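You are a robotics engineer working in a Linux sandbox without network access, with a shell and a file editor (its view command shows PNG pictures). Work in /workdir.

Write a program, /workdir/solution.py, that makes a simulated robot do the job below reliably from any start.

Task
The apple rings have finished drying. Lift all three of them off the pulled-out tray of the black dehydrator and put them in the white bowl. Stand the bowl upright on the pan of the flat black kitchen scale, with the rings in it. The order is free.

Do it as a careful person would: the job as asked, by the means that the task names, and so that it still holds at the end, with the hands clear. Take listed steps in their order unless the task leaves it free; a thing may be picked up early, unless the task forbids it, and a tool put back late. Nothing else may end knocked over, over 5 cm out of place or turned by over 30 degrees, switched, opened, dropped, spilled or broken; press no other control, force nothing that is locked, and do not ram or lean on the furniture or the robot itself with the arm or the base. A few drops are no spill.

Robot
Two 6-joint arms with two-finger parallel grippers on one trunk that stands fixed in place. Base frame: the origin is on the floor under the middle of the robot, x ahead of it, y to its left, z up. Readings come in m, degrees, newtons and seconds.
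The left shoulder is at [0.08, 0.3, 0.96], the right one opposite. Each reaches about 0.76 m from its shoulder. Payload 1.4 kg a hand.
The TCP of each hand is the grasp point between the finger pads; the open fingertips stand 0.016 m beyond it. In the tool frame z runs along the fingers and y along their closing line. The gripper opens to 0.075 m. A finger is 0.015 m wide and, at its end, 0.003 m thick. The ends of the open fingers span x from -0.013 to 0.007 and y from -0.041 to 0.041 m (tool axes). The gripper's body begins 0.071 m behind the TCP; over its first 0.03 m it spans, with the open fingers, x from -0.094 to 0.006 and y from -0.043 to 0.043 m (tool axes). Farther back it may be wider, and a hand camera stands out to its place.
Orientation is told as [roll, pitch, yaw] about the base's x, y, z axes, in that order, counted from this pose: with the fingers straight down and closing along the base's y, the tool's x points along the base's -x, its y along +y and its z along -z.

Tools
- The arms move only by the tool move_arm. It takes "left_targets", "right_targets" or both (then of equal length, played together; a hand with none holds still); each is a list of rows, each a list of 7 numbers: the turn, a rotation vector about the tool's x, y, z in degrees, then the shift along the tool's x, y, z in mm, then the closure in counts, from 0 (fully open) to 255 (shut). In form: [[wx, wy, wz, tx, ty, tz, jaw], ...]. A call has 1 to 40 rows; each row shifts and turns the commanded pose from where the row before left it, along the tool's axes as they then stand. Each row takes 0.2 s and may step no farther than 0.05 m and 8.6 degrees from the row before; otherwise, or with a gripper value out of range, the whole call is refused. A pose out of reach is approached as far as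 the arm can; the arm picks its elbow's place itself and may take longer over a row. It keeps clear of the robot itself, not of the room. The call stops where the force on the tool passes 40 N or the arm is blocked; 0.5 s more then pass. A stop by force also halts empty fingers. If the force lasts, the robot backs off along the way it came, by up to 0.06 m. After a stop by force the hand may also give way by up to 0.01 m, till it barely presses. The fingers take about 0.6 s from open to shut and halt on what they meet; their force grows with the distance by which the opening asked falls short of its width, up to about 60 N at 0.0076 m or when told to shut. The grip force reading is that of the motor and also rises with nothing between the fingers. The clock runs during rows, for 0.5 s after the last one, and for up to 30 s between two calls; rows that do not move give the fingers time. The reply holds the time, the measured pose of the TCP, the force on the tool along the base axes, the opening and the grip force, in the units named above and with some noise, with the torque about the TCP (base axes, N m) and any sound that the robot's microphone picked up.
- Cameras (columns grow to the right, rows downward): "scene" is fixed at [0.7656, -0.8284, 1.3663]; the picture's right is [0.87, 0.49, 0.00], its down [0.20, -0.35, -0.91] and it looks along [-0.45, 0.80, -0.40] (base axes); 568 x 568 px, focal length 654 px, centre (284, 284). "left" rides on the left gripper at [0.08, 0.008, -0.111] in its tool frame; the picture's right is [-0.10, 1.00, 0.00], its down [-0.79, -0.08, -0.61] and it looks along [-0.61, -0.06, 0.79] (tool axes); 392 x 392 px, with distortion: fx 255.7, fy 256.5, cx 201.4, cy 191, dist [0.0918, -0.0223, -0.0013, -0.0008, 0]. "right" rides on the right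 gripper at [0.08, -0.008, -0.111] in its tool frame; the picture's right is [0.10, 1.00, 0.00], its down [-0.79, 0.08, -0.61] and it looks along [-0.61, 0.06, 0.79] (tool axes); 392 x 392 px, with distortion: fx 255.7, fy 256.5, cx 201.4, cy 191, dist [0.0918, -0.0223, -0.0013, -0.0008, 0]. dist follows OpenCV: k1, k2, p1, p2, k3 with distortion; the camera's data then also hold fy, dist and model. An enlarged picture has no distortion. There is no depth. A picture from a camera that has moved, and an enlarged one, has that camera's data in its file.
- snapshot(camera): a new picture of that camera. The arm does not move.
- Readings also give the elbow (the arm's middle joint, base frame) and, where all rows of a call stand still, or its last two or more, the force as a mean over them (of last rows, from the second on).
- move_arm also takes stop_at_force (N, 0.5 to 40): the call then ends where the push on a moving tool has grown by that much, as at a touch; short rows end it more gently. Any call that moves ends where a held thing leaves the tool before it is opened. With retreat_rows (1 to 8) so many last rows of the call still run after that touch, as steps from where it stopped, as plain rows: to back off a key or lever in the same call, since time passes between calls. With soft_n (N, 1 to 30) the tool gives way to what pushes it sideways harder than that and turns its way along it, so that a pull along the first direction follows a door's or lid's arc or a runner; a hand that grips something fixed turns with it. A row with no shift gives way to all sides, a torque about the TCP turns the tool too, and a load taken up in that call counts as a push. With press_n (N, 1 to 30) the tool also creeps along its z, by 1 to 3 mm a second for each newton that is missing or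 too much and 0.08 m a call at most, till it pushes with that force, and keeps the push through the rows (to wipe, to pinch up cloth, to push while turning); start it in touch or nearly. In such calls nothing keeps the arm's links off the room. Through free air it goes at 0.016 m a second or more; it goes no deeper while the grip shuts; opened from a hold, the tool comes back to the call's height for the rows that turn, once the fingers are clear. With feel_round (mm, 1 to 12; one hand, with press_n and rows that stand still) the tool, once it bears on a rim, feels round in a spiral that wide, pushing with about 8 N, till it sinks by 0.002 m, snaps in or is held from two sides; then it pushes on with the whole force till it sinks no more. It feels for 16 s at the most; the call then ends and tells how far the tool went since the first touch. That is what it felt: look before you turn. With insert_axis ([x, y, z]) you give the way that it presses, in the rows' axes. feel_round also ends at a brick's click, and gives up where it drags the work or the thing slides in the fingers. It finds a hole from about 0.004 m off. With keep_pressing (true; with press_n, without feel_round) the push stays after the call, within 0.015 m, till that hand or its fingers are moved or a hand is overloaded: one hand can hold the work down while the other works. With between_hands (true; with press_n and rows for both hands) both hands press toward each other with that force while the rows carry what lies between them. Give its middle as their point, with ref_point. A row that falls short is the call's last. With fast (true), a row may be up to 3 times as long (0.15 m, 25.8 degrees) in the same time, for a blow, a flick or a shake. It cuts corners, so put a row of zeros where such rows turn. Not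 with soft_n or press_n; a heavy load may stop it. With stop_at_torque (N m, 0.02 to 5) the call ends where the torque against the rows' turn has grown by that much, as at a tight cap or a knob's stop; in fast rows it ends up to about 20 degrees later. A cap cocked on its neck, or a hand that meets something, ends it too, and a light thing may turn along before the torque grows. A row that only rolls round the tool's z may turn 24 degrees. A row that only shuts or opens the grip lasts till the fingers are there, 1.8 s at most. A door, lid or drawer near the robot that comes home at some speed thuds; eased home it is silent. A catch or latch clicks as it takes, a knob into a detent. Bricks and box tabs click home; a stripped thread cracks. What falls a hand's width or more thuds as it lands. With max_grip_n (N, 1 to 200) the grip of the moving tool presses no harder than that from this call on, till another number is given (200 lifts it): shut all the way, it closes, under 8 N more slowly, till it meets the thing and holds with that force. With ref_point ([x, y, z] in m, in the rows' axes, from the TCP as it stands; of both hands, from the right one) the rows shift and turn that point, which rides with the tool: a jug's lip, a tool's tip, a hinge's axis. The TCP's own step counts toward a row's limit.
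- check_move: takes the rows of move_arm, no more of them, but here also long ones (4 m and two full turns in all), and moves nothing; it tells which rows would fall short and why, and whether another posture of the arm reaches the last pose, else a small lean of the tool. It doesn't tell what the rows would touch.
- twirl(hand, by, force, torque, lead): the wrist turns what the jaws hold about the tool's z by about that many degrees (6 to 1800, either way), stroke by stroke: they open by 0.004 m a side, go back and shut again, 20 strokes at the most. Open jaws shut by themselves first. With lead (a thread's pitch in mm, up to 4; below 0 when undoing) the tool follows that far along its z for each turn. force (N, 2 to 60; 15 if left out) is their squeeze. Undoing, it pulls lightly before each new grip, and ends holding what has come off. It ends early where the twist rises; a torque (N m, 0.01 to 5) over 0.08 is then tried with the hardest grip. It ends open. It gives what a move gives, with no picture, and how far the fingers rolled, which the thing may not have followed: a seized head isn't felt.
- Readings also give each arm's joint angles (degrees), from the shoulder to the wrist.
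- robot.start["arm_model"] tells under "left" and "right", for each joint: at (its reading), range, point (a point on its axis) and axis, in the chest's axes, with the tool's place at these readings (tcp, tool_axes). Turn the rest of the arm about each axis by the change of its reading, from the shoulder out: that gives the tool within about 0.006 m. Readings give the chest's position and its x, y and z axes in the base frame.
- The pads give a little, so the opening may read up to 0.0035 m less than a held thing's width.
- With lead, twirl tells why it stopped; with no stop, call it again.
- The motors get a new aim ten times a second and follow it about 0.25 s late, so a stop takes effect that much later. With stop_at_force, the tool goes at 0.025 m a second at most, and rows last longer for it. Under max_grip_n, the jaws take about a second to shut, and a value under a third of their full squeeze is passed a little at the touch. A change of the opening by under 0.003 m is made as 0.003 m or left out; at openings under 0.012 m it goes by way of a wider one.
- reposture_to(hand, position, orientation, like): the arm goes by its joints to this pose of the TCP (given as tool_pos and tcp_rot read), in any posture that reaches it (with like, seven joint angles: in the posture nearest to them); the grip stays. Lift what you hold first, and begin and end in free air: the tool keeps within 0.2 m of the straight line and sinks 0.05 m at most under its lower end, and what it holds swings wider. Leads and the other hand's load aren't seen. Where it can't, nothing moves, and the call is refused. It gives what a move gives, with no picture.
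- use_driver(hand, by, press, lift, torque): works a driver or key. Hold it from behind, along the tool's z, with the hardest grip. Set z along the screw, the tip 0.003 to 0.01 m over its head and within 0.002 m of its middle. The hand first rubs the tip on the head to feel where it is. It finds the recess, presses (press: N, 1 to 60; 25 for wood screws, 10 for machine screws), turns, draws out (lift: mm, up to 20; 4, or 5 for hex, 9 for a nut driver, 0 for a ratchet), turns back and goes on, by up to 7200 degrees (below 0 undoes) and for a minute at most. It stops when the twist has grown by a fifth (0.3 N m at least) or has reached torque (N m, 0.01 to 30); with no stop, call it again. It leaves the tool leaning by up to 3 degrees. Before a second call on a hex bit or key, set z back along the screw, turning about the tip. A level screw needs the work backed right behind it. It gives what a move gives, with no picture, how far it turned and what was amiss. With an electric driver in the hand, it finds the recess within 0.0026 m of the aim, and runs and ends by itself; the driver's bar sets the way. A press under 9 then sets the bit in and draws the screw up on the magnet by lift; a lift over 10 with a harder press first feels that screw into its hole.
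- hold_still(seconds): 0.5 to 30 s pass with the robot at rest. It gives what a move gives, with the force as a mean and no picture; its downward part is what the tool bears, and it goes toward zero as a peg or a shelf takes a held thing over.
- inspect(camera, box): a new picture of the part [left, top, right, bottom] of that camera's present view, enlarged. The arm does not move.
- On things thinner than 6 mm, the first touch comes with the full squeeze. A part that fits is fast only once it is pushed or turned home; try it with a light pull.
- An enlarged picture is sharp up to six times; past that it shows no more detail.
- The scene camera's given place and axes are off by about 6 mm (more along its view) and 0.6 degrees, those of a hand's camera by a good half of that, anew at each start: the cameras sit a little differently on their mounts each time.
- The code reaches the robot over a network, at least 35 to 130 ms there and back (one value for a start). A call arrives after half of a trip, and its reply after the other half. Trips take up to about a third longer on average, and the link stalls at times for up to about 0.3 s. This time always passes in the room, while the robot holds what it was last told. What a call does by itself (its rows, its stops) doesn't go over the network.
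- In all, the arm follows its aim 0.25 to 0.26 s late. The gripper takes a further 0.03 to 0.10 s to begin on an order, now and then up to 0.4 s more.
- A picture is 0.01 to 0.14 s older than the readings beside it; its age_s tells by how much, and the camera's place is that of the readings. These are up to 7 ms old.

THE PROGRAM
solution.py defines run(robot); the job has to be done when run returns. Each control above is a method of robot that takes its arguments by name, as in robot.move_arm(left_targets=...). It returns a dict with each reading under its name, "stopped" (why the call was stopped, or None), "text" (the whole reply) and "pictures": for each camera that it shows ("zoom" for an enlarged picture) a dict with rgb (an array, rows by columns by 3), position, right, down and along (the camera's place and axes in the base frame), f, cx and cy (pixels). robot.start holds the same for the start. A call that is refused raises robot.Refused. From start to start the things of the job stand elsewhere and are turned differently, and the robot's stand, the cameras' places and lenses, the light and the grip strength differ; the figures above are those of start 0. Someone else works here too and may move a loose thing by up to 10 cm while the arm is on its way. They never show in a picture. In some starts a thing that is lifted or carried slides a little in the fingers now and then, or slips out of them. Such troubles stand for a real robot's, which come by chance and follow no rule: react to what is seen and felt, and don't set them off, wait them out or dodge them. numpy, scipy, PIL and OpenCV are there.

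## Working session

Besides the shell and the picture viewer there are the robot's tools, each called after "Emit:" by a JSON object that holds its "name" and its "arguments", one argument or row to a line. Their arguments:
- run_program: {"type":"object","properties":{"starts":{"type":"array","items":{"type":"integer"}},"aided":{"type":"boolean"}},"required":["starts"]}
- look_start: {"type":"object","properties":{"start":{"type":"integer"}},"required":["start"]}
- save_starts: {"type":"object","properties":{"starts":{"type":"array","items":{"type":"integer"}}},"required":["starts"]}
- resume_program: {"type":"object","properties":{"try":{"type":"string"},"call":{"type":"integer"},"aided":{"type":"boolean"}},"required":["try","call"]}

Start 0 reads:
time: 0.0
left_tool_pos: [0.3058, 0.298, 1.0329]
left_tcp_rot: [-0.4, -0.1, -0.5]
left_wrist_force: [-0.3, -1.2, -0.4]
left_wrist_torque: [0.0, 0.0, -0.01]
left_grip_width: 0.075
left_gripper_force: 0.1
left_joint angles: [0.3, 4.9, 0.0, 87.4, 87.7, 89.6, -0.2]
left_elbow: [0.1017, 0.3001, 1.2229]
right_tool_pos: [0.2381, -0.4614, 1.0341]
right_tcp_rot: [0.1, -0.4, -0.3]
right_wrist_force: [-0.7, -0.2, 0.0]
right_wrist_torque: [0.02, -0.01, 0.01]
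right_grip_width: 0.075
right_gripper_force: 0.1
right_joint angles: [-36.2, 1.4, 0.0, 90.8, 87.6, 89.7, -36.0]
right_elbow: [0.081, -0.3161, 1.224]
chest position: [-0.0001, 0.0001, 0.9599]
chest axes: [[1.0, 0.0, 0.0], [0.0, 1.0, 0.0], [0.0, 0.0, 1.0]]
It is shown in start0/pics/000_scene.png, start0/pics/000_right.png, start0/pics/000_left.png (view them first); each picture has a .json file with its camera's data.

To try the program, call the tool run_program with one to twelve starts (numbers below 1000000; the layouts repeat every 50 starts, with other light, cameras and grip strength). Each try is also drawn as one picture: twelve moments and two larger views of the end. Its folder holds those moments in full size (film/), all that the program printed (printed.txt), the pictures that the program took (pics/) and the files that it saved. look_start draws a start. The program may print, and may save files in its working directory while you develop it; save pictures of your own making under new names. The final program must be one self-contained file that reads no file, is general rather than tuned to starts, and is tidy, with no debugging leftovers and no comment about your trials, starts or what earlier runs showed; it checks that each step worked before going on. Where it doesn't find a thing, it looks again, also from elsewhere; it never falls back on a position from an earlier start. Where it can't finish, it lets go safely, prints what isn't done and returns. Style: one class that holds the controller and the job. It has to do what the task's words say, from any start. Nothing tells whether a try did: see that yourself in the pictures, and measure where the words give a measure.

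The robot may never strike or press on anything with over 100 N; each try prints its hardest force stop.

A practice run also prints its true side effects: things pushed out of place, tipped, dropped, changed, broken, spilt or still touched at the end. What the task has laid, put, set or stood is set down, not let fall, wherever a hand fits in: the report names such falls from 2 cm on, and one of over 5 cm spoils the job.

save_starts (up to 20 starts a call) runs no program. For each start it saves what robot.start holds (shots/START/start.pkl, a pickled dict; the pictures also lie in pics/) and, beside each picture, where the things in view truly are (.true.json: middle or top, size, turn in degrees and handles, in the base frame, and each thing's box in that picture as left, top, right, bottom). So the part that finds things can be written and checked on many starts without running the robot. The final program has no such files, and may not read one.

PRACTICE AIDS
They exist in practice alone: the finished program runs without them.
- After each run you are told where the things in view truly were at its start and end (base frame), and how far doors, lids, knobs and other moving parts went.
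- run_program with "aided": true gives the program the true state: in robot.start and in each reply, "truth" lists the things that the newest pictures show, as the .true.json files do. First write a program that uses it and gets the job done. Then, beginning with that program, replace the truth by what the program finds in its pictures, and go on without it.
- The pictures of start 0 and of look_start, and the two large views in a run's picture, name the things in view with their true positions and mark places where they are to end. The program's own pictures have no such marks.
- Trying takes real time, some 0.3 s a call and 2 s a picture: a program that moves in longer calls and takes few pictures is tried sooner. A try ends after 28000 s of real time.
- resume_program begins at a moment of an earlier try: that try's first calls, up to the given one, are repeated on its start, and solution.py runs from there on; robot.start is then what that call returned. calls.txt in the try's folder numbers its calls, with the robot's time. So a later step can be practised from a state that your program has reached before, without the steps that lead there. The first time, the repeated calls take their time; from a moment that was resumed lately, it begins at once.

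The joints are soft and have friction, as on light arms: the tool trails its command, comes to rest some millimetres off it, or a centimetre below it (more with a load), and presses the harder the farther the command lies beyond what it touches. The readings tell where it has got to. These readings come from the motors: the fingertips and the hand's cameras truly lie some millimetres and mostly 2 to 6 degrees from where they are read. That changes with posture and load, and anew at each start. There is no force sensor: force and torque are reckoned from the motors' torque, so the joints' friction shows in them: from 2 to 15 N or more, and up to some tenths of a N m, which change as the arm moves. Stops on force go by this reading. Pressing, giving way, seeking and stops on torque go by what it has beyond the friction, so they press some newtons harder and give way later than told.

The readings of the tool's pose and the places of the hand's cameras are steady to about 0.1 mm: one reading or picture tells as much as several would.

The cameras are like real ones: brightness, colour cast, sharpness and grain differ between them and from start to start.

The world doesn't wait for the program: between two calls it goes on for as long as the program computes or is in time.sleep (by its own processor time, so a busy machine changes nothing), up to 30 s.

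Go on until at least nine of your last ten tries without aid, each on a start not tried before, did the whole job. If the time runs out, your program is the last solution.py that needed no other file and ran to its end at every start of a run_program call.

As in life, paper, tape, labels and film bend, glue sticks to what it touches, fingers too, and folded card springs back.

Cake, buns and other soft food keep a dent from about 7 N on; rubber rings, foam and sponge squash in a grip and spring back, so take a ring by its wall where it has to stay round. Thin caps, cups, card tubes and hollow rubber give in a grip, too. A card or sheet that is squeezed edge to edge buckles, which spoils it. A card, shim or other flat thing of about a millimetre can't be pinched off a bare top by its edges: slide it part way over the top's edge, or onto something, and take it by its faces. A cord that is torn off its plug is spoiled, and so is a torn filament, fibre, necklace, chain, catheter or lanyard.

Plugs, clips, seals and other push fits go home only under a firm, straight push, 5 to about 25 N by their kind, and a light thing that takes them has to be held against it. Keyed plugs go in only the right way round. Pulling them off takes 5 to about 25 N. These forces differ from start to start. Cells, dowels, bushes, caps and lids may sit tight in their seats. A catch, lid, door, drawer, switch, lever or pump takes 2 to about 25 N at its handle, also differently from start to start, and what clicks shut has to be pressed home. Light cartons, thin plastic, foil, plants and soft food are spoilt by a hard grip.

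```bash
cd /workdir; ls -laR . | head -60; for f in start0/pics/*.json; do echo $f; cat $f; echo; done; nproc; free -g; python3 -V; pip list 2>/dev/null
```

```text
.:
total 16
drwxr-xr-x  4 agent agent 4096 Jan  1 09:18 .
drwxr-xr-x 22 root  root  4096 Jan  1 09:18 ..
drwxr-xr-x  2 agent agent 4096 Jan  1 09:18 pics
drwxr-xr-x  3 agent agent 4096 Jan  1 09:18 start0

./pics:
total 8
drwxr-xr-x 2 agent agent 4096 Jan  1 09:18 .
drwxr-xr-x 4 agent agent 4096 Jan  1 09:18 ..

./start0:
total 12
drwxr-xr-x 3 agent agent 4096 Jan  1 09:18 .
drwxr-xr-x 4 agent agent 4096 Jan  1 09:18 ..
drwxr-xr-x 2 agent agent 4096 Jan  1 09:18 pics

./start0/pics:
total 972
drwxr-xr-x 2 agent agent   4096 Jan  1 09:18 .
drwxr-xr-x 3 agent agent   4096 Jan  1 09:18 ..
-rw-r--r-- 1 agent agent    280 Jan  1  1970 000_left.json
-rw-r--r-- 1 agent agent 223505 Jan  1  1970 000_left.png
-rw-r--r-- 1 agent agent    279 Jan  1  1970 000_right.json
-rw-r--r-- 1 agent agent 229907 Jan  1  1970 000_right.png
-rw-r--r-- 1 agent agent    196 Jan  1  1970 000_scene.json
-rw-r--r-- 1 agent agent 513962 Jan  1  1970 000_scene.png
start0/pics/000_left.json
{"position": [0.2259, 0.3072, 1.1434], "right": [0.1069, 0.9942, -0.0063], "down": [0.7852, -0.0805, 0.6139], "along": [0.6099, -0.0706, -0.7893], "f": 255.7, "cx": 201.4, "cy": 191.0, "fy": 256.5, "dist": [0.0918, -0.0223, -0.0013, -0.0008, 0], "model": "radial", "age_s": 0.023}
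start0/pics/000_right.json
{"position": [0.1564, -0.4684, 1.1453], "right": [-0.0925, 0.9957, 0.0016], "down": [0.7832, 0.0718, 0.6177], "along": [0.6149, 0.0584, -0.7864], "f": 255.7, "cx": 201.4, "cy": 191.0, "fy": 256.5, "dist": [0.0918, -0.0223, -0.0013, -0.0008, 0], "model": "radial", "age_s": 0.047}
start0/pics/000_scene.json
{"position": [0.7656, -0.8284, 1.3663], "right": [0.8717, 0.49, 0.0], "down": [0.1979, -0.3521, -0.9148], "along": [-0.4482, 0.7974, -0.4039], "f": 654.2, "cx": 284.0, "cy": 284.0, "age_s": 0.043}
2
               total        used        free      shared  buff/cache   available
Mem:               3           0           3           0           0           3
Swap:              0           0           0
Python 3.13.15
```

View /workdir/start0/pics/000_scene.png

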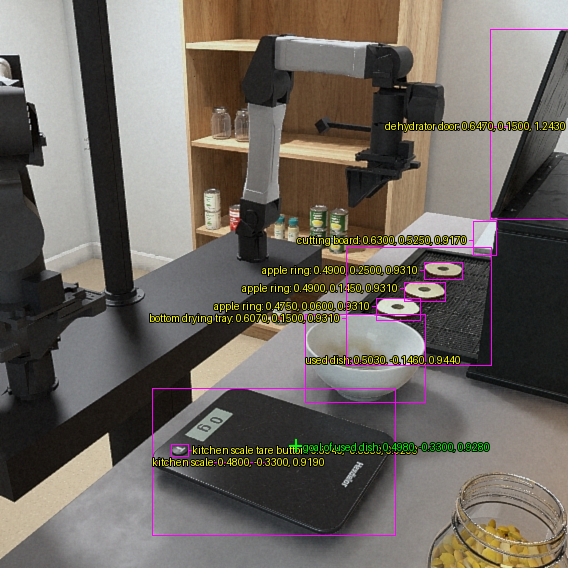

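View /workdir/start0/pics/000_right.png

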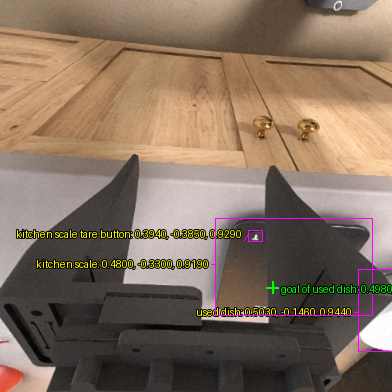

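View /workdir/start0/pics/000_left.png

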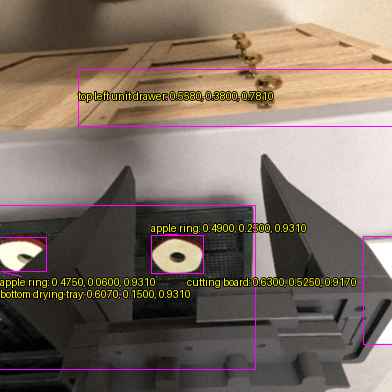

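Emit:
{"name": "save_starts", "arguments": {
  "starts": [0,1,2,3,4,5,6,7,8,9,10,11,12,13,14,15,16,17,18,19]
}}

```text
shots/0: start.pkl, pics/000_scene.true.json, pics/000_right.true.json, pics/000_left.true.json
shots/1: start.pkl, pics/000_scene.true.json, pics/000_right.true.json, pics/000_left.true.json
shots/2: start.pkl, pics/000_scene.true.json, pics/000_right.true.json, pics/000_left.true.json
shots/3: start.pkl, pics/000_scene.true.json, pics/000_right.true.json, pics/000_left.true.json
shots/4: start.pkl, pics/000_scene.true.json, pics/000_right.true.json, pics/000_left.true.json
shots/5: start.pkl, pics/000_scene.true.json, pics/000_right.true.json, pics/000_left.true.json
shots/6: start.pkl, pics/000_scene.true.json, pics/000_right.true.json, pics/000_left.true.json
shots/7: start.pkl, pics/000_scene.true.json, pics/000_right.true.json, pics/000_left.true.json
shots/8: start.pkl, pics/000_scene.true.json, pics/000_right.true.json, pics/000_left.true.json
shots/9: start.pkl, pics/000_scene.true.json, pics/000_right.true.json, pics/000_left.true.json
shots/10: start.pkl, pics/000_scene.true.json, pics/000_right.true.json, pics/000_left.true.json
shots/11: start.pkl, pics/000_scene.true.json, pics/000_right.true.json, pics/000_left.true.json
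shots/12: start.pkl, pics/000_scene.true.json, pics/000_right.true.json, pics/000_left.true.json
shots/13: start.pkl, pics/000_scene.true.json, pics/000_right.true.json, pics/000_left.true.json
shots/14: start.pkl, pics/000_scene.true.json, pics/000_right.true.json, pics/000_left.true.json
shots/15: start.pkl, pics/000_scene.true.json, pics/000_right.true.json, pics/000_left.true.json
shots/16: start.pkl, pics/000_scene.true.json, pics/000_right.true.json, pics/000_left.true.json
shots/17: start.pkl, pics/000_scene.true.json, pics/000_right.true.json, pics/000_left.true.json
shots/18: start.pkl, pics/000_scene.true.json, pics/000_right.true.json, pics/000_left.true.json
shots/19: start.pkl, pics/000_scene.true.json, pics/000_right.true.json, pics/000_left.true.json
```

```bash
cd /workdir; python3 -c "
import numpy, scipy, PIL, cv2; print(numpy.__version__, scipy.__version__, PIL.__version__, cv2.__version__)
import importlib
for m in ['matplotlib','sklearn','skimage','torch','mujoco','numba']:
    try: importlib.import_module(m); print(m,'ok')
    except Exception as e: print(m,'no')
"; which gcc g++ cc
```

```text
2.3.5 1.16.1 12.3.0 4.12.0
matplotlib no
sklearn no
skimage no
torch no
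mujoco ok
numba nowhich: no gcc in (/usr/local/sbin:/usr/local/bin:/usr/sbin:/usr/bin:/sbin:/bin)
which: no g++ in (/usr/local/sbin:/usr/local/bin:/usr/sbin:/usr/bin:/sbin:/bin)
which: no cc in (/usr/local/sbin:/usr/local/bin:/usr/sbin:/usr/bin:/sbin:/bin)
```

```bash
cd /workdir; ls shots/0 shots/0/pics; cat shots/0/pics/000_scene.true.json; echo; python3 -c "
import pickle,pprint,numpy as np
d=pickle.load(open('shots/0/start.pkl','rb'))
for k,v in d.items():
    if k=='pictures':
        for c,p in v.items(): print(c,{a:(b.shape if hasattr(b,'shape') else b) for a,b in p.items()})
    else: print(k, v)
"
```

```text
shots/0:
pics
start.pkl

shots/0/pics:
000_left.json
000_left.png
000_left.true.json
000_right.json
000_right.png
000_right.true.json
000_scene.json
000_scene.png
000_scene.true.json
{"time_s": 0.0, "things": [{"name": "apple ring", "centre": [0.49, 0.145, 0.931], "size": [0.066, 0.066, 0.006], "yaw": -90.0, "tilt": 1, "foot_top_z": [0.928, 0.935], "box": [404, 282, 445, 301]}, {"name": "apple ring", "centre": [0.49, 0.25, 0.931], "size": [0.066, 0.066, 0.006], "yaw": -90.0, "tilt": 1, "foot_top_z": [0.928, 0.935], "box": [424, 262, 462, 279]}, {"name": "apple ring", "centre": [0.475, 0.06, 0.931], "size": [0.066, 0.066, 0.006], "yaw": -90.0, "tilt": 1, "foot_top_z": [0.927, 0.935], "box": [376, 298, 420, 320]}, {"name": "used dish", "centre": [0.503, -0.146, 0.944], "size": [0.15, 0.148, 0.068], "yaw": 178.0, "tilt": 0, "foot_top_z": [0.91, 0.978], "box": [305, 314, 425, 402]}, {"name": "kitchen scale pan", "top": [0.498, -0.33, 0.928], "size": [0.146, 0.14], "yaw": -90.0}, {"name": "kitchen scale tare button", "centre": [0.394, -0.385, 0.929], "handles": [[0.394, -0.385, 0.931]], "moves": "slides", "axis": [0.0, 0.0, -1.0], "now": -0.0, "shut_open": [0.0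, 0.002], "box": [171, 444, 188, 456]}, {"name": "kitchen scale", "centre": [0.48, -0.33, 0.919], "size": [0.17, 0.22, 0.018], "yaw": -90.0, "tilt": 0, "foot_top_z": [0.91, 0.928], "box": [152, 388, 395, 535]}, {"name": "bottom drying tray", "centre": [0.607, 0.15, 0.931], "size": [0.385, 0.392, 0.011], "yaw": -180.0, "tilt": 1, "foot_top_z": [0.922, 0.941], "box": [346, 247, 491, 365]}, {"name": "top left unit drawer", "centre": [0.558, 0.38, 0.781], "handles": [[0.326, 0.38, 0.798]], "moves": "slides", "axis": [-1.0, 0.0, 0.0], "now": 0.0, "shut_open": [0.0, 0.475]}, {"name": "cutting board", "centre": [0.63, 0.525, 0.917], "size": [0.19, 0.27, 0.014], "yaw": -87.0, "tilt": 0, "foot_top_z": [0.91, 0.924], "box": [473, 221, 496, 255]}, {"name": "dehydrator door", "centre": [0.647, 0.15, 1.243], "handles": [[0.69, 0.15, 1.306]], "moves": "turns", "axis": [0.0, 1.0, 0.0], "pivot": [0.623, 0.15, 1.138], "now": 192.0, "shut_open": [0.0, 192.0], "box": [490, 29, 568, 219]}]}
stopped None
text time: 0.0
left_tool_pos: [0.3058, 0.298, 1.0329]
left_tcp_rot: [-0.4, -0.1, -0.5]
left_wrist_force: [-0.3, -1.2, -0.4]
left_wrist_torque: [0.0, 0.0, -0.01]
left_grip_width: 0.075
left_gripper_force: 0.1
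left_joint angles: [0.3, 4.9, 0.0, 87.4, 87.7, 89.6, -0.2]
left_elbow: [0.1017, 0.3001, 1.2229]
right_tool_pos: [0.2381, -0.4614, 1.0341]
right_tcp_rot: [0.1, -0.4, -0.3]
right_wrist_force: [-0.7, -0.2, 0.0]
right_wrist_torque: [0.02, -0.01, 0.01]
right_grip_width: 0.075
right_gripper_force: 0.1
right_joint angles: [-36.2, 1.4, 0.0, 90.8, 87.6, 89.7, -36.0]
right_elbow: [0.081, -0.3161, 1.224]
chest position: [-0.0001, 0.0001, 0.9599]
chest axes: [[1.0, 0.0, 0.0], [0.0, 1.0, 0.0], [0.0, 0.0, 1.0]]
time 0.0
left_tool_pos [0.3058, 0.298, 1.0329]
left_tcp_rot [-0.4, -0.1, -0.5]
left_wrist_force [-0.3, -1.2, -0.4]
left_wrist_torque [0.0, 0.0, -0.01]
left_grip_width 0.075
left_gripper_force 0.1
left_joint angles [0.3, 4.9, 0.0, 87.4, 87.7, 89.6, -0.2]
left_elbow [0.1017, 0.3001, 1.2229]
right_tool_pos [0.2381, -0.4614, 1.0341]
right_tcp_rot [0.1, -0.4, -0.3]
right_wrist_force [-0.7, -0.2, 0.0]
right_wrist_torque [0.02, -0.01, 0.01]
right_grip_width 0.075
right_gripper_force 0.1
right_joint angles [-36.2, 1.4, 0.0, 90.8, 87.6, 89.7, -36.0]
right_elbow [0.081, -0.3161, 1.224]
chest position [-0.0001, 0.0001, 0.9599]
chest axes [[1.0, 0.0, 0.0], [0.0, 1.0, 0.0], [0.0, 0.0, 1.0]]
scene {'position': (3,), 'right': (3,), 'down': (3,), 'along': (3,), 'f': 654.2, 'cx': 284.0, 'cy': 284.0, 'age_s': 0.043, 'rgb': (568, 568, 3)}
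right {'position': (3,), 'right': (3,), 'down': (3,), 'along': (3,), 'f': 255.7, 'cx': 201.4, 'cy': 191.0, 'fy': 256.5, 'dist': (5,), 'model': 'radial', 'age_s': 0.047, 'rgb': (392, 392, 3)}
left {'position': (3,), 'right': (3,), 'down': (3,), 'along': (3,), 'f': 255.7, 'cx': 201.4, 'cy': 191.0, 'fy': 256.5, 'dist': (5,), 'model': 'radial', 'age_s': 0.023, 'rgb': (392, 392, 3)}
arm_model {'left': {'at': [0.26, 4.85, 0.0, 87.43, 87.66, 89.62, -0.24], 'range': [[-148.0, 173.0], [-88.0, 118.0], [0.0, 0.0], [2.0, 175.0], [-88.0, 88.0], [2.0, 178.0], [-118.0, 118.0]], 'point': [[0.06, 0.3, -0.0409], [0.08, 0.2999, 0.0], [0.08, 0.2999, 0.0], [0.1023, 0.2998, 0.2631], [0.3495, 0.2987, 0.3133], [0.3891, 0.2985, 0.2393], [0.3496, 0.2985, 0.204]], 'axis': [[0.0, 0.0, -1.0], [0.0045, 1.0, 0.0], [0.0, 0.0, 0.0], [0.0045, 1.0, 0.0], [0.0045, 1.0, 0.0], [1.0, -0.0045, 0.001], [-0.001, 0.0066, 1.0]], 'slides': [False, False, False, False, False, False, False], 'tcp': [0.3058, 0.298, 0.0729], 'tool_axes': [[-1.0, 0.0087, -0.001], [0.0087, 0.9999, -0.0066], [0.001, -0.0066, -1.0]]}, 'right': {'at': [-36.23, 1.42, 0.0, 90.78, 87.58, 89.69, -35.97], 'range': [[-148.0, 173.0], [-88.0, 118.0], [0.0, 0.0], [2.0, 175.0], [-88.0, 88.0], [2.0, 178.0], [-118.0, 118.0]], 'point': [[0.06, -0.3, -0.0409], [0.0761, -0.3118, 0.0], [0.0761, -0.3118, 0.0], [0.0814, -0.3157, 0.2639], [0.2808, -0.4617, 0.3145], [0.3128, -0.4852, 0.2406], [0.2812, -0.4618, 0.2052]], 'axis': [[0.0, 0.0, 1.0], [0.591, 0.8067, 0.0], [0.0, 0.0, 0.0], [0.591, 0.8067, 0.0], [0.591, 0.8067, 0.0], [-0.8067, 0.591, -0.0037], [0.0063, 0.0022, -1.0]], 'slides': [False, False, False, False, False, False, False], 'tcp': [0.238, -0.4613, 0.0739], 'tool_axes': [[-1.0, 0.0045, -0.0062], [0.0045, 1.0, 0.0022], [0.0063, 0.0022, -1.0]]}}
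```

```bash
cd /workdir; mkdir -p dev; cat > dev/mont.py <<'E'
import sys,pickle,numpy as np
from PIL import Image,ImageDraw
def mont(ims,cols,size=None,labels=None):
    ims=[Image.fromarray(np.asarray(i)) if not isinstance(i,Image.Image) else i for i in ims]
    if size: ims=[i.resize((size,int(size*i.height/i.width)),Image.LANCZOS) for i in ims]
    w=max(i.width for i in ims);h=max(i.height for i in ims)
    rows=(len(ims)+cols-1)//cols
    M=Image.new('RGB',(w*cols,h*rows))
    for k,i in enumerate(ims):
        i=i.convert('RGB').copy()
        if labels: ImageDraw.Draw(i).text((3,3),str(labels[k]),fill=(255,0,255))
        M.paste(i,((k%cols)*w,(k//cols)*h))
    return M
if __name__=='__main__':
    cam=sys.argv[1]; ss=list(range(int(sys.argv[2]),int(sys.argv[3])))
    ims=[pickle.load(open(f'/workdir/shots/{s}/start.pkl','rb'))['pictures'][cam]['rgb'] for s in ss]
    mont(ims,int(sys.argv[4]),None,ss).save(sys.argv[5])
E
python3 dev/mont.py scene 0 9 3 dev/m0.png; python3 dev/mont.py scene 9 18 3 dev/m1.png
```

```text
(no output)
```

View /workdir/dev/m0.png

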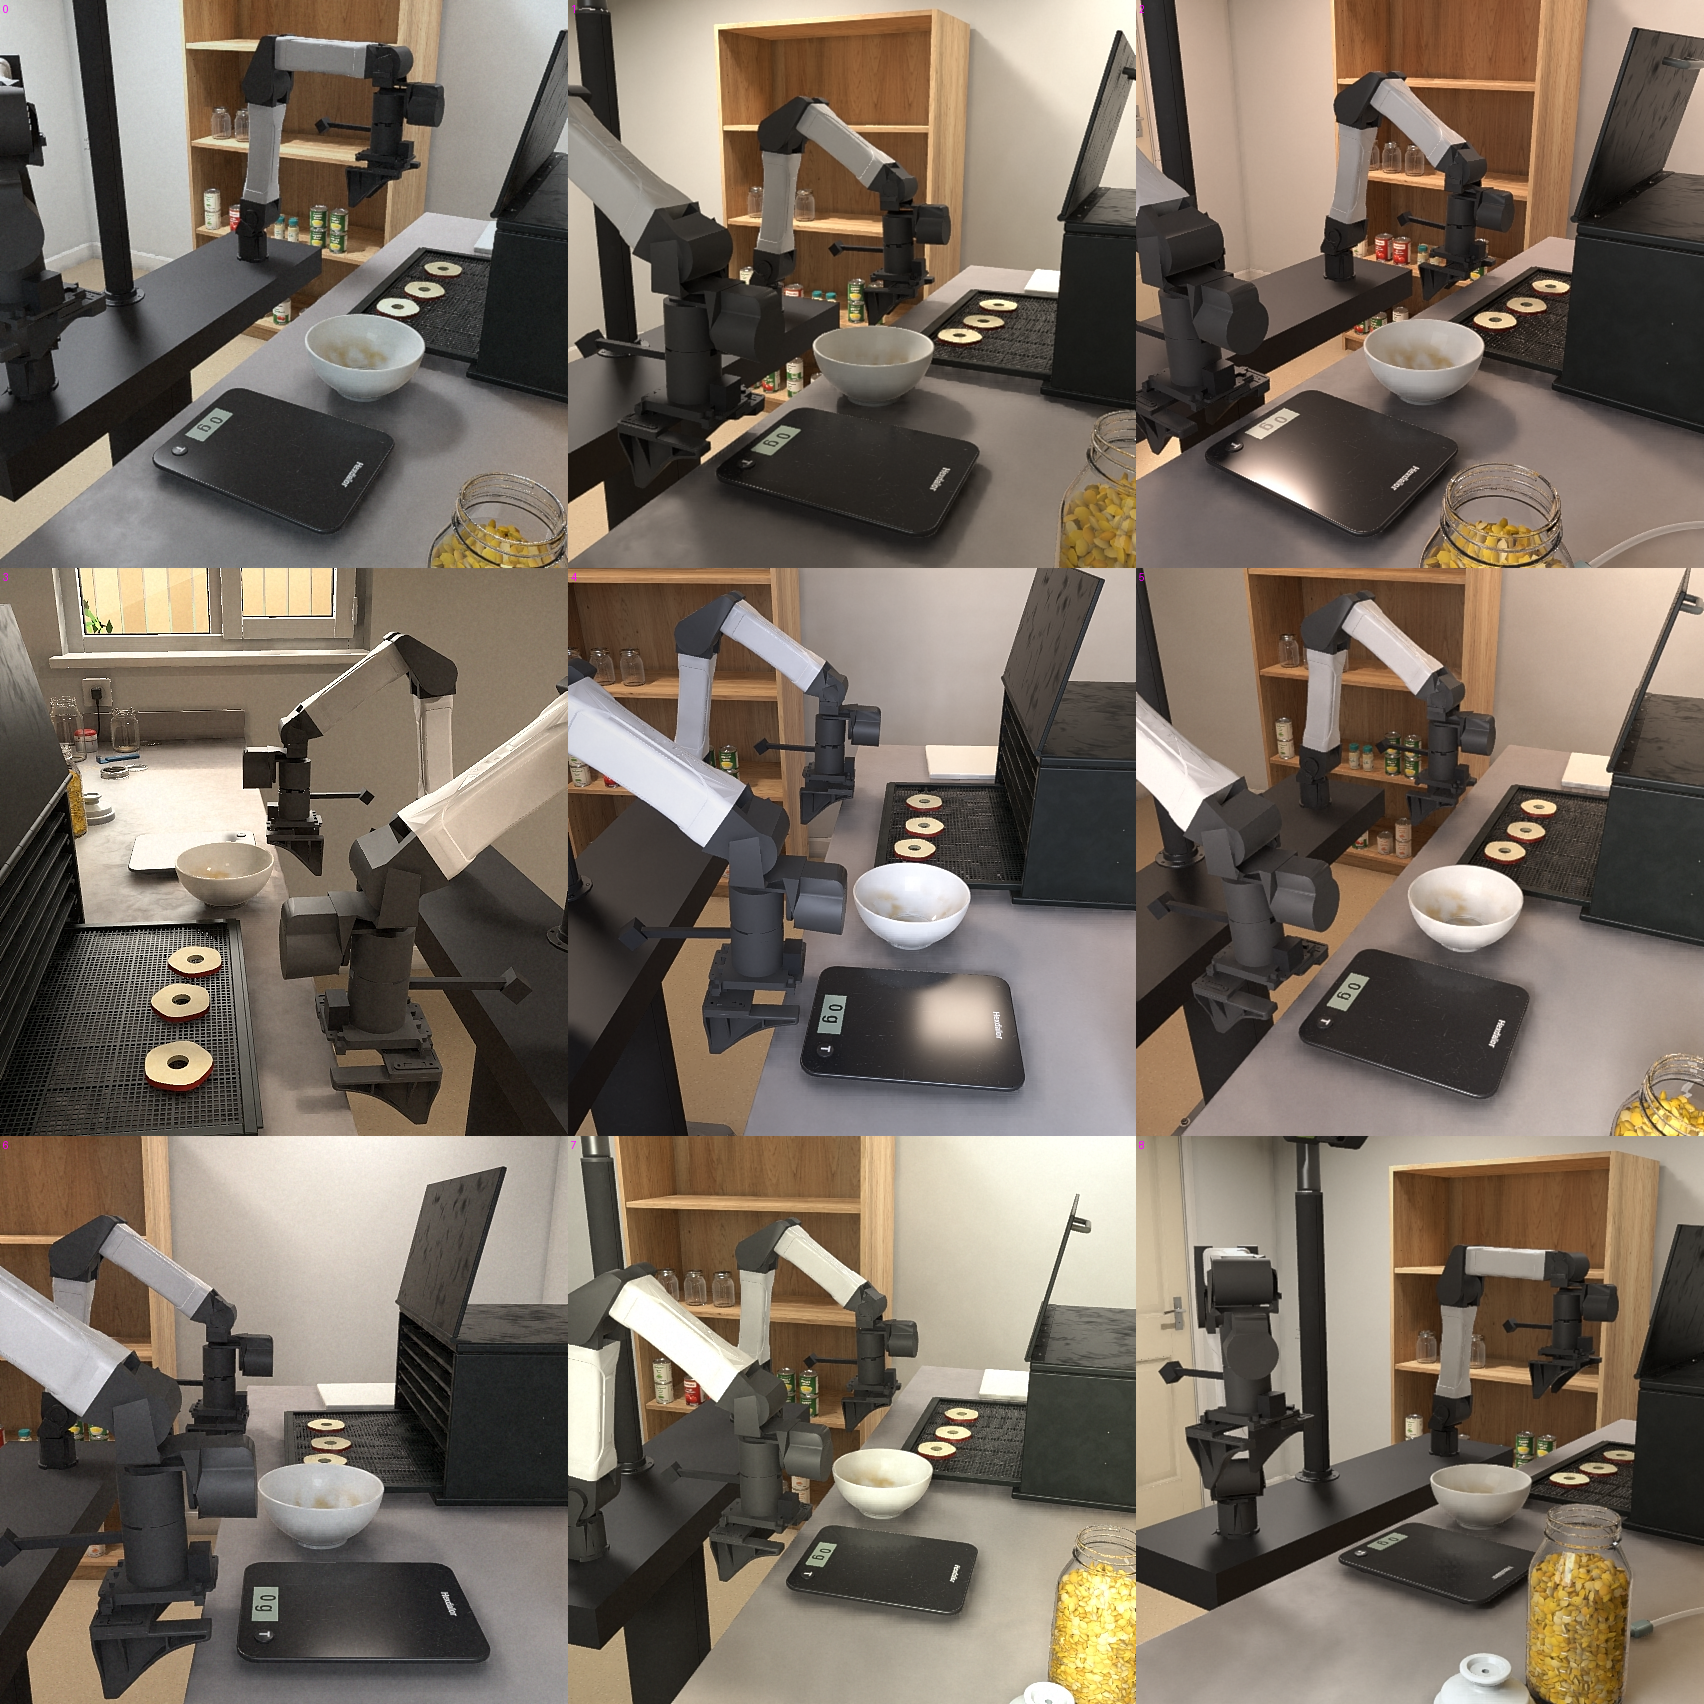

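View /workdir/dev/m1.png

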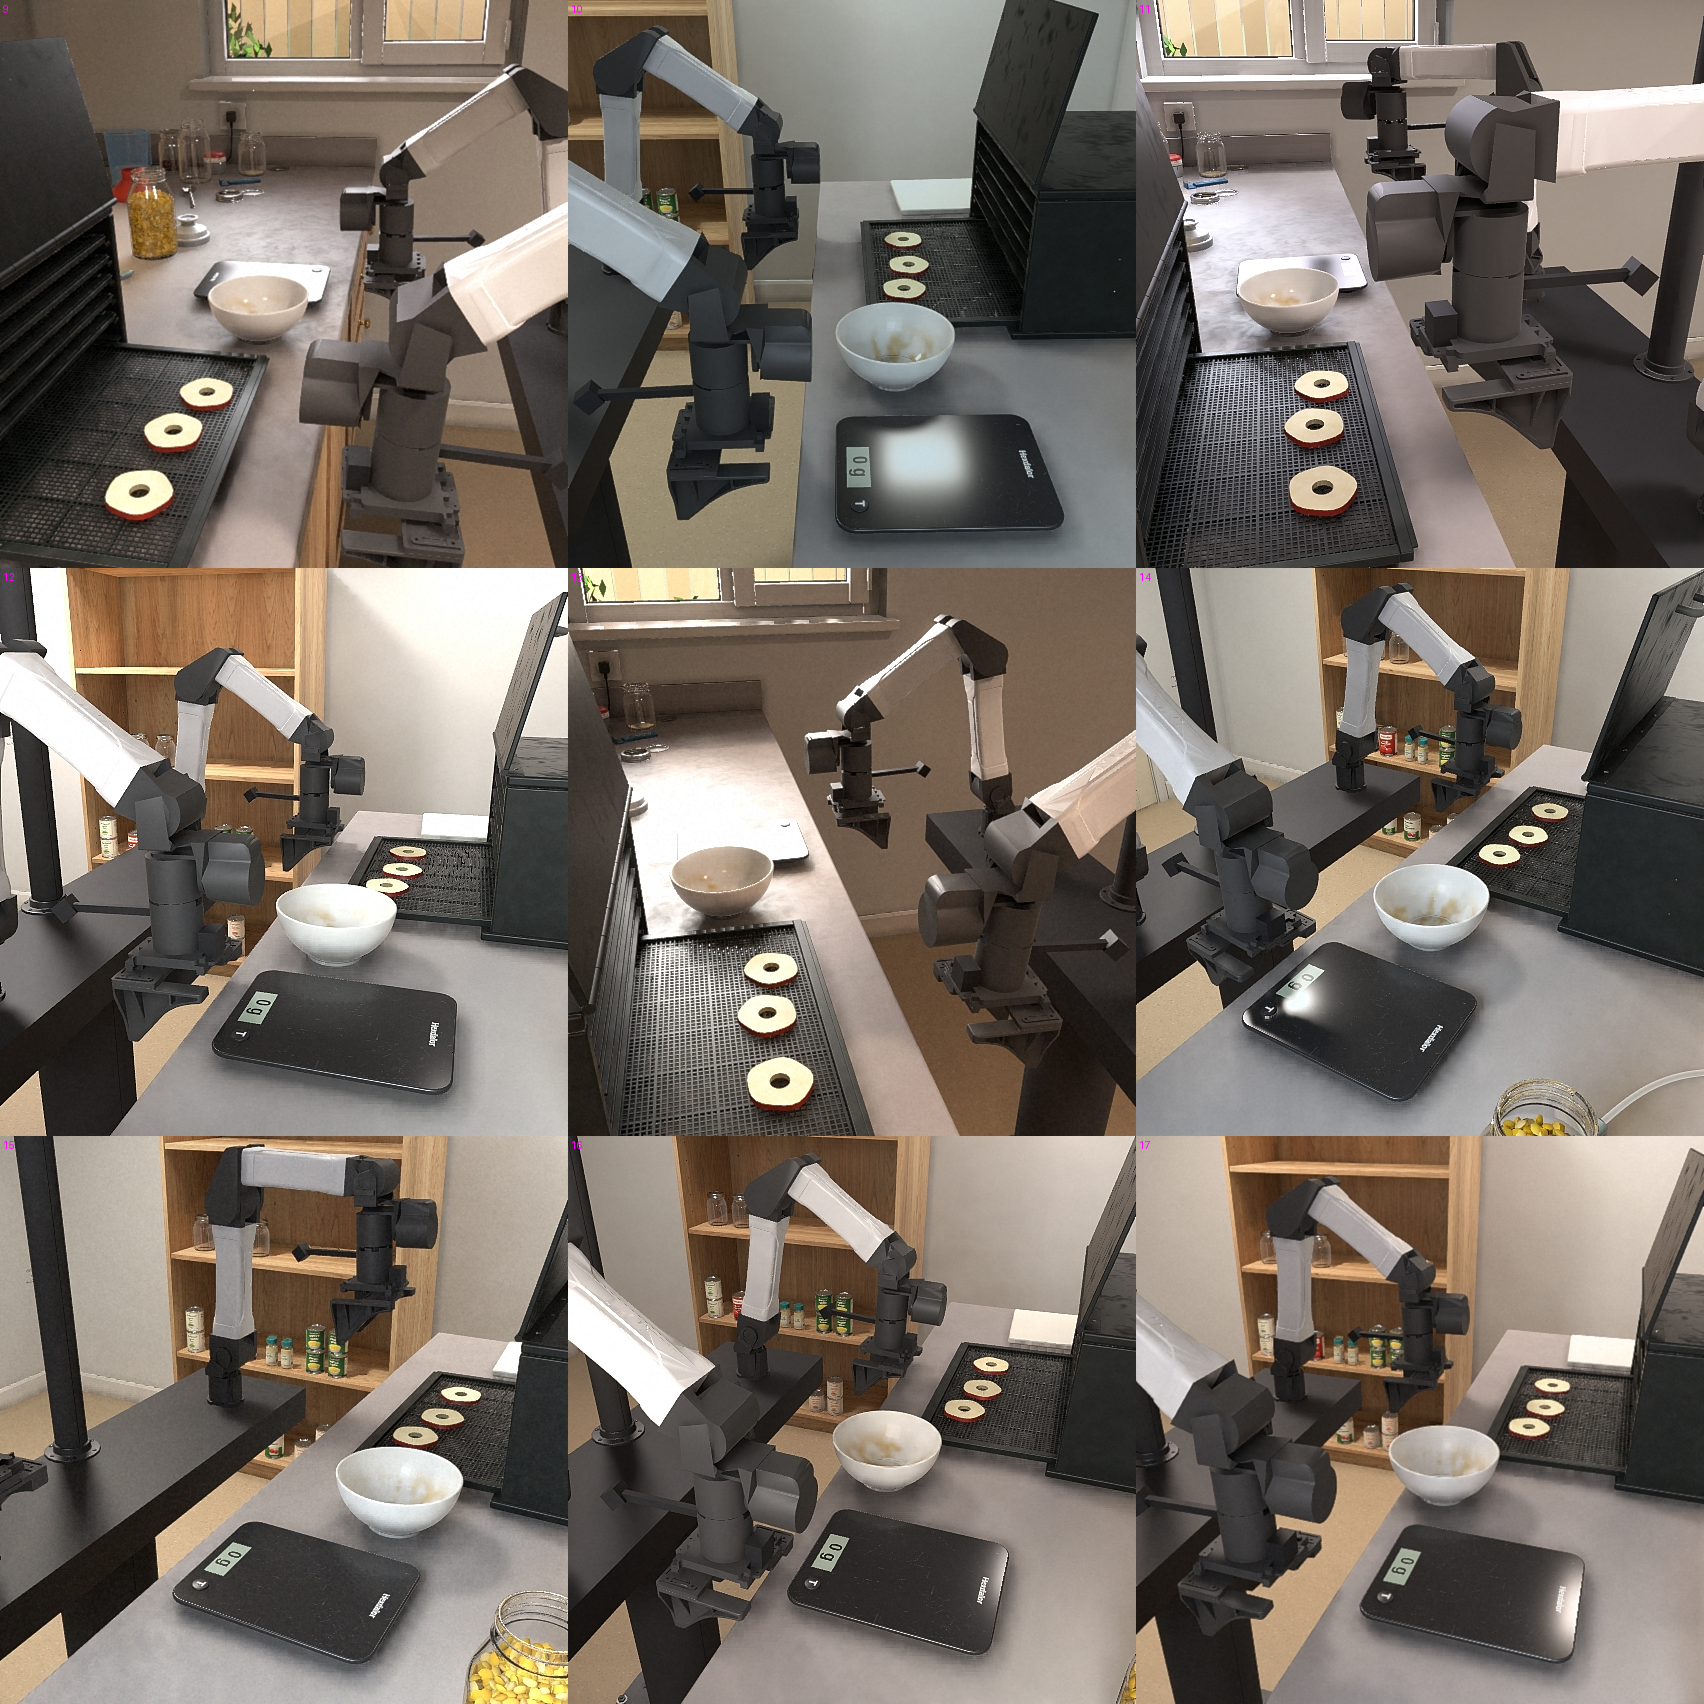

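```bash
cd /workdir; cat > dev/truth.py <<'E'
import json,pickle,glob,sys,os
def truth(s):
    T={}
    for c in ['scene','left','right']:
        for t in json.load(open(f'/workdir/shots/{s}/pics/000_{c}.true.json'))['things']:
            key=(t['name'],tuple(t.get('centre',t.get('top'))))
            T[key]=t
    return list(T.values())
if __name__=='__main__':
  for s in sorted(int(x) for x in os.listdir('/workdir/shots')):
    T=truth(s); d=pickle.load(open(f'/workdir/shots/{s}/start.pkl','rb'))
    g=lambda n:[t for t in T if t['name']==n]
    print(s,'rings',sorted([t['centre'] for t in g('apple ring')],key=lambda c:c[1]),set(tuple(t['size']) for t in g('apple ring')))
    print('   bowl',[(t['centre'],t['size'],t['foot_top_z']) for t in g('used dish')],'pan',[(t['top'],t['yaw']) for t in g('kitchen scale pan')],'tray',[(t['centre'],t['yaw']) for t in g('bottom drying tray')])
    print('   L',d['left_tool_pos'],'R',d['right_tool_pos'],'chest',d['chest position'][2],'cam',d['pictures']['scene']['position'])
E
python3 dev/truth.py
```

```text
0 rings [[0.475, 0.06, 0.931], [0.49, 0.145, 0.931], [0.49, 0.25, 0.931]] {(0.066, 0.066, 0.006)}
   bowl [([0.503, -0.146, 0.944], [0.15, 0.148, 0.068], [0.91, 0.978])] pan [([0.498, -0.33, 0.928], -90.0)] tray [([0.607, 0.15, 0.931], -180.0)]
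   L [0.3058, 0.298, 1.0329] R [0.2381, -0.4614, 1.0341] chest 0.9599 cam [ 0.7656 -0.8284  1.3663]
1 rings [[0.525, 0.11, 0.931], [0.54, 0.195, 0.931], [0.54, 0.3, 0.931]] {(0.066, 0.066, 0.006)}
   bowl [([0.473, -0.097, 0.944], [0.15, 0.148, 0.068], [0.91, 0.978])] pan [([0.548, -0.28, 0.928], -90.0)] tray [([0.657, 0.2, 0.931], -180.0)]
   L [0.3117, 0.3023, 0.8882] R [0.3073, -0.2984, 0.8846] chest 0.9599 cam [ 0.7735 -0.7963  1.2449]
2 rings [[0.525, 0.11, 0.931], [0.54, 0.195, 0.931], [0.54, 0.3, 0.931]] {(0.066, 0.066, 0.006)}
   bowl [([0.528, -0.101, 0.944], [0.15, 0.148, 0.068], [0.91, 0.978])] pan [([0.548, -0.28, 0.928], -90.0)] tray [([0.657, 0.2, 0.931], -180.0)]
   L [0.3079, 0.2999, 0.885] R [0.3065, -0.299, 0.8843] chest 0.96 cam [ 0.9012 -0.7101  1.3163]
3 rings [[0.525, 0.11, 0.931], [0.54, 0.195, 0.931], [0.54, 0.3, 0.931]] {(0.066, 0.066, 0.006)}
   bowl [([0.481, -0.1, 0.944], [0.15, 0.148, 0.068], [0.91, 0.978])] pan [([0.548, -0.28, 0.928], -90.0)] tray [([0.657, 0.2, 0.931], -180.0)]
   L [0.3062, 0.3007, 0.8856] R [0.3059, -0.3022, 0.8846] chest 0.96 cam [0.4982 0.8186 1.3611]
4 rings [[0.525, 0.06, 0.931], [0.54, 0.145, 0.931], [0.54, 0.25, 0.931]] {(0.066, 0.066, 0.006)}
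   bowl [([0.523, -0.147, 0.944], [0.15, 0.148, 0.068], [0.91, 0.978])] pan [([0.548, -0.33, 0.928], -90.0)] tray [([0.657, 0.15, 0.931], -180.0)]
   L [0.3082, 0.2996, 0.8859] R [0.3082, -0.3029, 0.885] chest 0.9601 cam [ 0.5228 -0.8671  1.4095]
5 rings [[0.525, 0.11, 0.931], [0.54, 0.195, 0.931], [0.54, 0.3, 0.931]] {(0.066, 0.066, 0.006)}
   bowl [([0.526, -0.106, 0.944], [0.15, 0.148, 0.068], [0.91, 0.978])] pan [([0.548, -0.28, 0.928], -90.0)] tray [([0.657, 0.2, 0.931], -180.0)]
   L [0.3067, 0.3001, 0.8845] R [0.3055, -0.302, 0.8844] chest 0.96 cam [ 0.7216 -0.766   1.4094]
6 rings [[0.525, 0.11, 0.931], [0.54, 0.195, 0.931], [0.54, 0.3, 0.931]] {(0.066, 0.066, 0.006)}
   bowl [([0.506, -0.098, 0.944], [0.15, 0.148, 0.068], [0.91, 0.978])] pan [([0.548, -0.28, 0.928], -90.0)] tray [([0.657, 0.2, 0.931], -180.0)]
   L [0.3062, 0.2978, 0.8851] R [0.3056, -0.3019, 0.8844] chest 0.9599 cam [ 0.4563 -0.858   1.2772]
7 rings [[0.525, 0.06, 0.931], [0.54, 0.145, 0.931], [0.54, 0.25, 0.931]] {(0.066, 0.066, 0.006)}
   bowl [([0.479, -0.144, 0.944], [0.15, 0.148, 0.068], [0.91, 0.978])] pan [([0.548, -0.33, 0.928], -90.0)] tray [([0.657, 0.15, 0.931], -180.0)]
   L [0.3058, 0.2986, 0.8846] R [0.3066, -0.2992, 0.884] chest 0.9598 cam [ 0.7349 -1.1888  1.4461]
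8 rings [[0.475, 0.06, 0.931], [0.49, 0.145, 0.931], [0.49, 0.25, 0.931]] {(0.066, 0.066, 0.006)}
   bowl [([0.43, -0.152, 0.944], [0.15, 0.148, 0.068], [0.91, 0.978])] pan [([0.498, -0.33, 0.928], -90.0)] tray [([0.607, 0.15, 0.931], -180.0)]
   L [0.3058, 0.2982, 1.0323] R [0.2384, -0.4615, 1.034] chest 0.96 cam [ 1.0029 -1.0984  1.317 ]
9 rings [[0.575, 0.11, 0.931], [0.59, 0.195, 0.931], [0.59, 0.3, 0.931]] {(0.066, 0.066, 0.006)}
   bowl [([0.552, -0.1, 0.944], [0.15, 0.148, 0.068], [0.91, 0.978])] pan [] tray [([0.707, 0.2, 0.931], -180.0)]
   L [0.3012, 0.3, 0.8921] R [0.3075, -0.3004, 0.8847] chest 0.9601 cam [0.3572 0.804  1.37  ]
10 rings [[0.575, 0.06, 0.931], [0.59, 0.145, 0.931], [0.59, 0.25, 0.931]] {(0.066, 0.066, 0.006)}
   bowl [([0.545, -0.141, 0.944], [0.15, 0.148, 0.068], [0.91, 0.978])] pan [([0.598, -0.33, 0.928], -90.0)] tray [([0.707, 0.15, 0.931], -180.0)]
   L [0.3057, 0.3008, 0.8852] R [0.3068, -0.3026, 0.8844] chest 0.9599 cam [ 0.4782 -0.8816  1.4189]
11 rings [[0.475, 0.06, 0.931], [0.49, 0.145, 0.931], [0.49, 0.25, 0.931]] {(0.066, 0.066, 0.006)}
   bowl [([0.504, -0.153, 0.944], [0.15, 0.148, 0.068], [0.91, 0.978])] pan [] tray [([0.607, 0.15, 0.931], -180.0)]
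   L [0.3066, 0.2999, 1.0331] R [0.2389, -0.4623, 1.0344] chest 0.9603 cam [0.5129 0.7439 1.3555]
12 rings [[0.525, 0.06, 0.931], [0.54, 0.145, 0.931], [0.54, 0.25, 0.931]] {(0.066, 0.066, 0.006)}Traceback (most recent call last):
  File "/workdir/dev/truth.py", line 14, in <module>
    print('   bowl',[(t['centre'],t['size'],t['foot_top_z']) for t in g('used dish')],'pan',[(t['top'],t['yaw']) for t in g('kitchen scale pan')],'tray',[(t['centre'],t['yaw']) for t in g('bottom drying tray')])
                      ~^^^^^^^^^^
KeyError: 'centre'
```

Emit:
{"name": "save_starts", "arguments": {
  "starts": [20,21,22,23,24,25,26,27,28,29,30,31,32,33,34,35,36,37,38,39]
}}

```text
shots/20: start.pkl, pics/000_scene.true.json, pics/000_right.true.json, pics/000_left.true.json
shots/21: start.pkl, pics/000_scene.true.json, pics/000_right.true.json, pics/000_left.true.json
shots/22: start.pkl, pics/000_scene.true.json, pics/000_right.true.json, pics/000_left.true.json
shots/23: start.pkl, pics/000_scene.true.json, pics/000_right.true.json, pics/000_left.true.json
shots/24: start.pkl, pics/000_scene.true.json, pics/000_right.true.json, pics/000_left.true.json
shots/25: start.pkl, pics/000_scene.true.json, pics/000_right.true.json, pics/000_left.true.json
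shots/26: start.pkl, pics/000_scene.true.json, pics/000_right.true.json, pics/000_left.true.json
shots/27: start.pkl, pics/000_scene.true.json, pics/000_right.true.json, pics/000_left.true.json
shots/28: start.pkl, pics/000_scene.true.json, pics/000_right.true.json, pics/000_left.true.json
shots/29: start.pkl, pics/000_scene.true.json, pics/000_right.true.json, pics/000_left.true.json
shots/30: start.pkl, pics/000_scene.true.json, pics/000_right.true.json, pics/000_left.true.json
shots/31: start.pkl, pics/000_scene.true.json, pics/000_right.true.json, pics/000_left.true.json
shots/32: start.pkl, pics/000_scene.true.json, pics/000_right.true.json, pics/000_left.true.json
shots/33: start.pkl, pics/000_scene.true.json, pics/000_right.true.json, pics/000_left.true.json
shots/34: start.pkl, pics/000_scene.true.json, pics/000_right.true.json, pics/000_left.true.json
shots/35: start.pkl, pics/000_scene.true.json, pics/000_right.true.json, pics/000_left.true.json
shots/36: start.pkl, pics/000_scene.true.json, pics/000_right.true.json, pics/000_left.true.json
shots/37: start.pkl, pics/000_scene.true.json, pics/000_right.true.json, pics/000_left.true.json
shots/38: start.pkl, pics/000_scene.true.json, pics/000_right.true.json, pics/000_left.true.json
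shots/39: start.pkl, pics/000_scene.true.json, pics/000_right.true.json, pics/000_left.true.json
```

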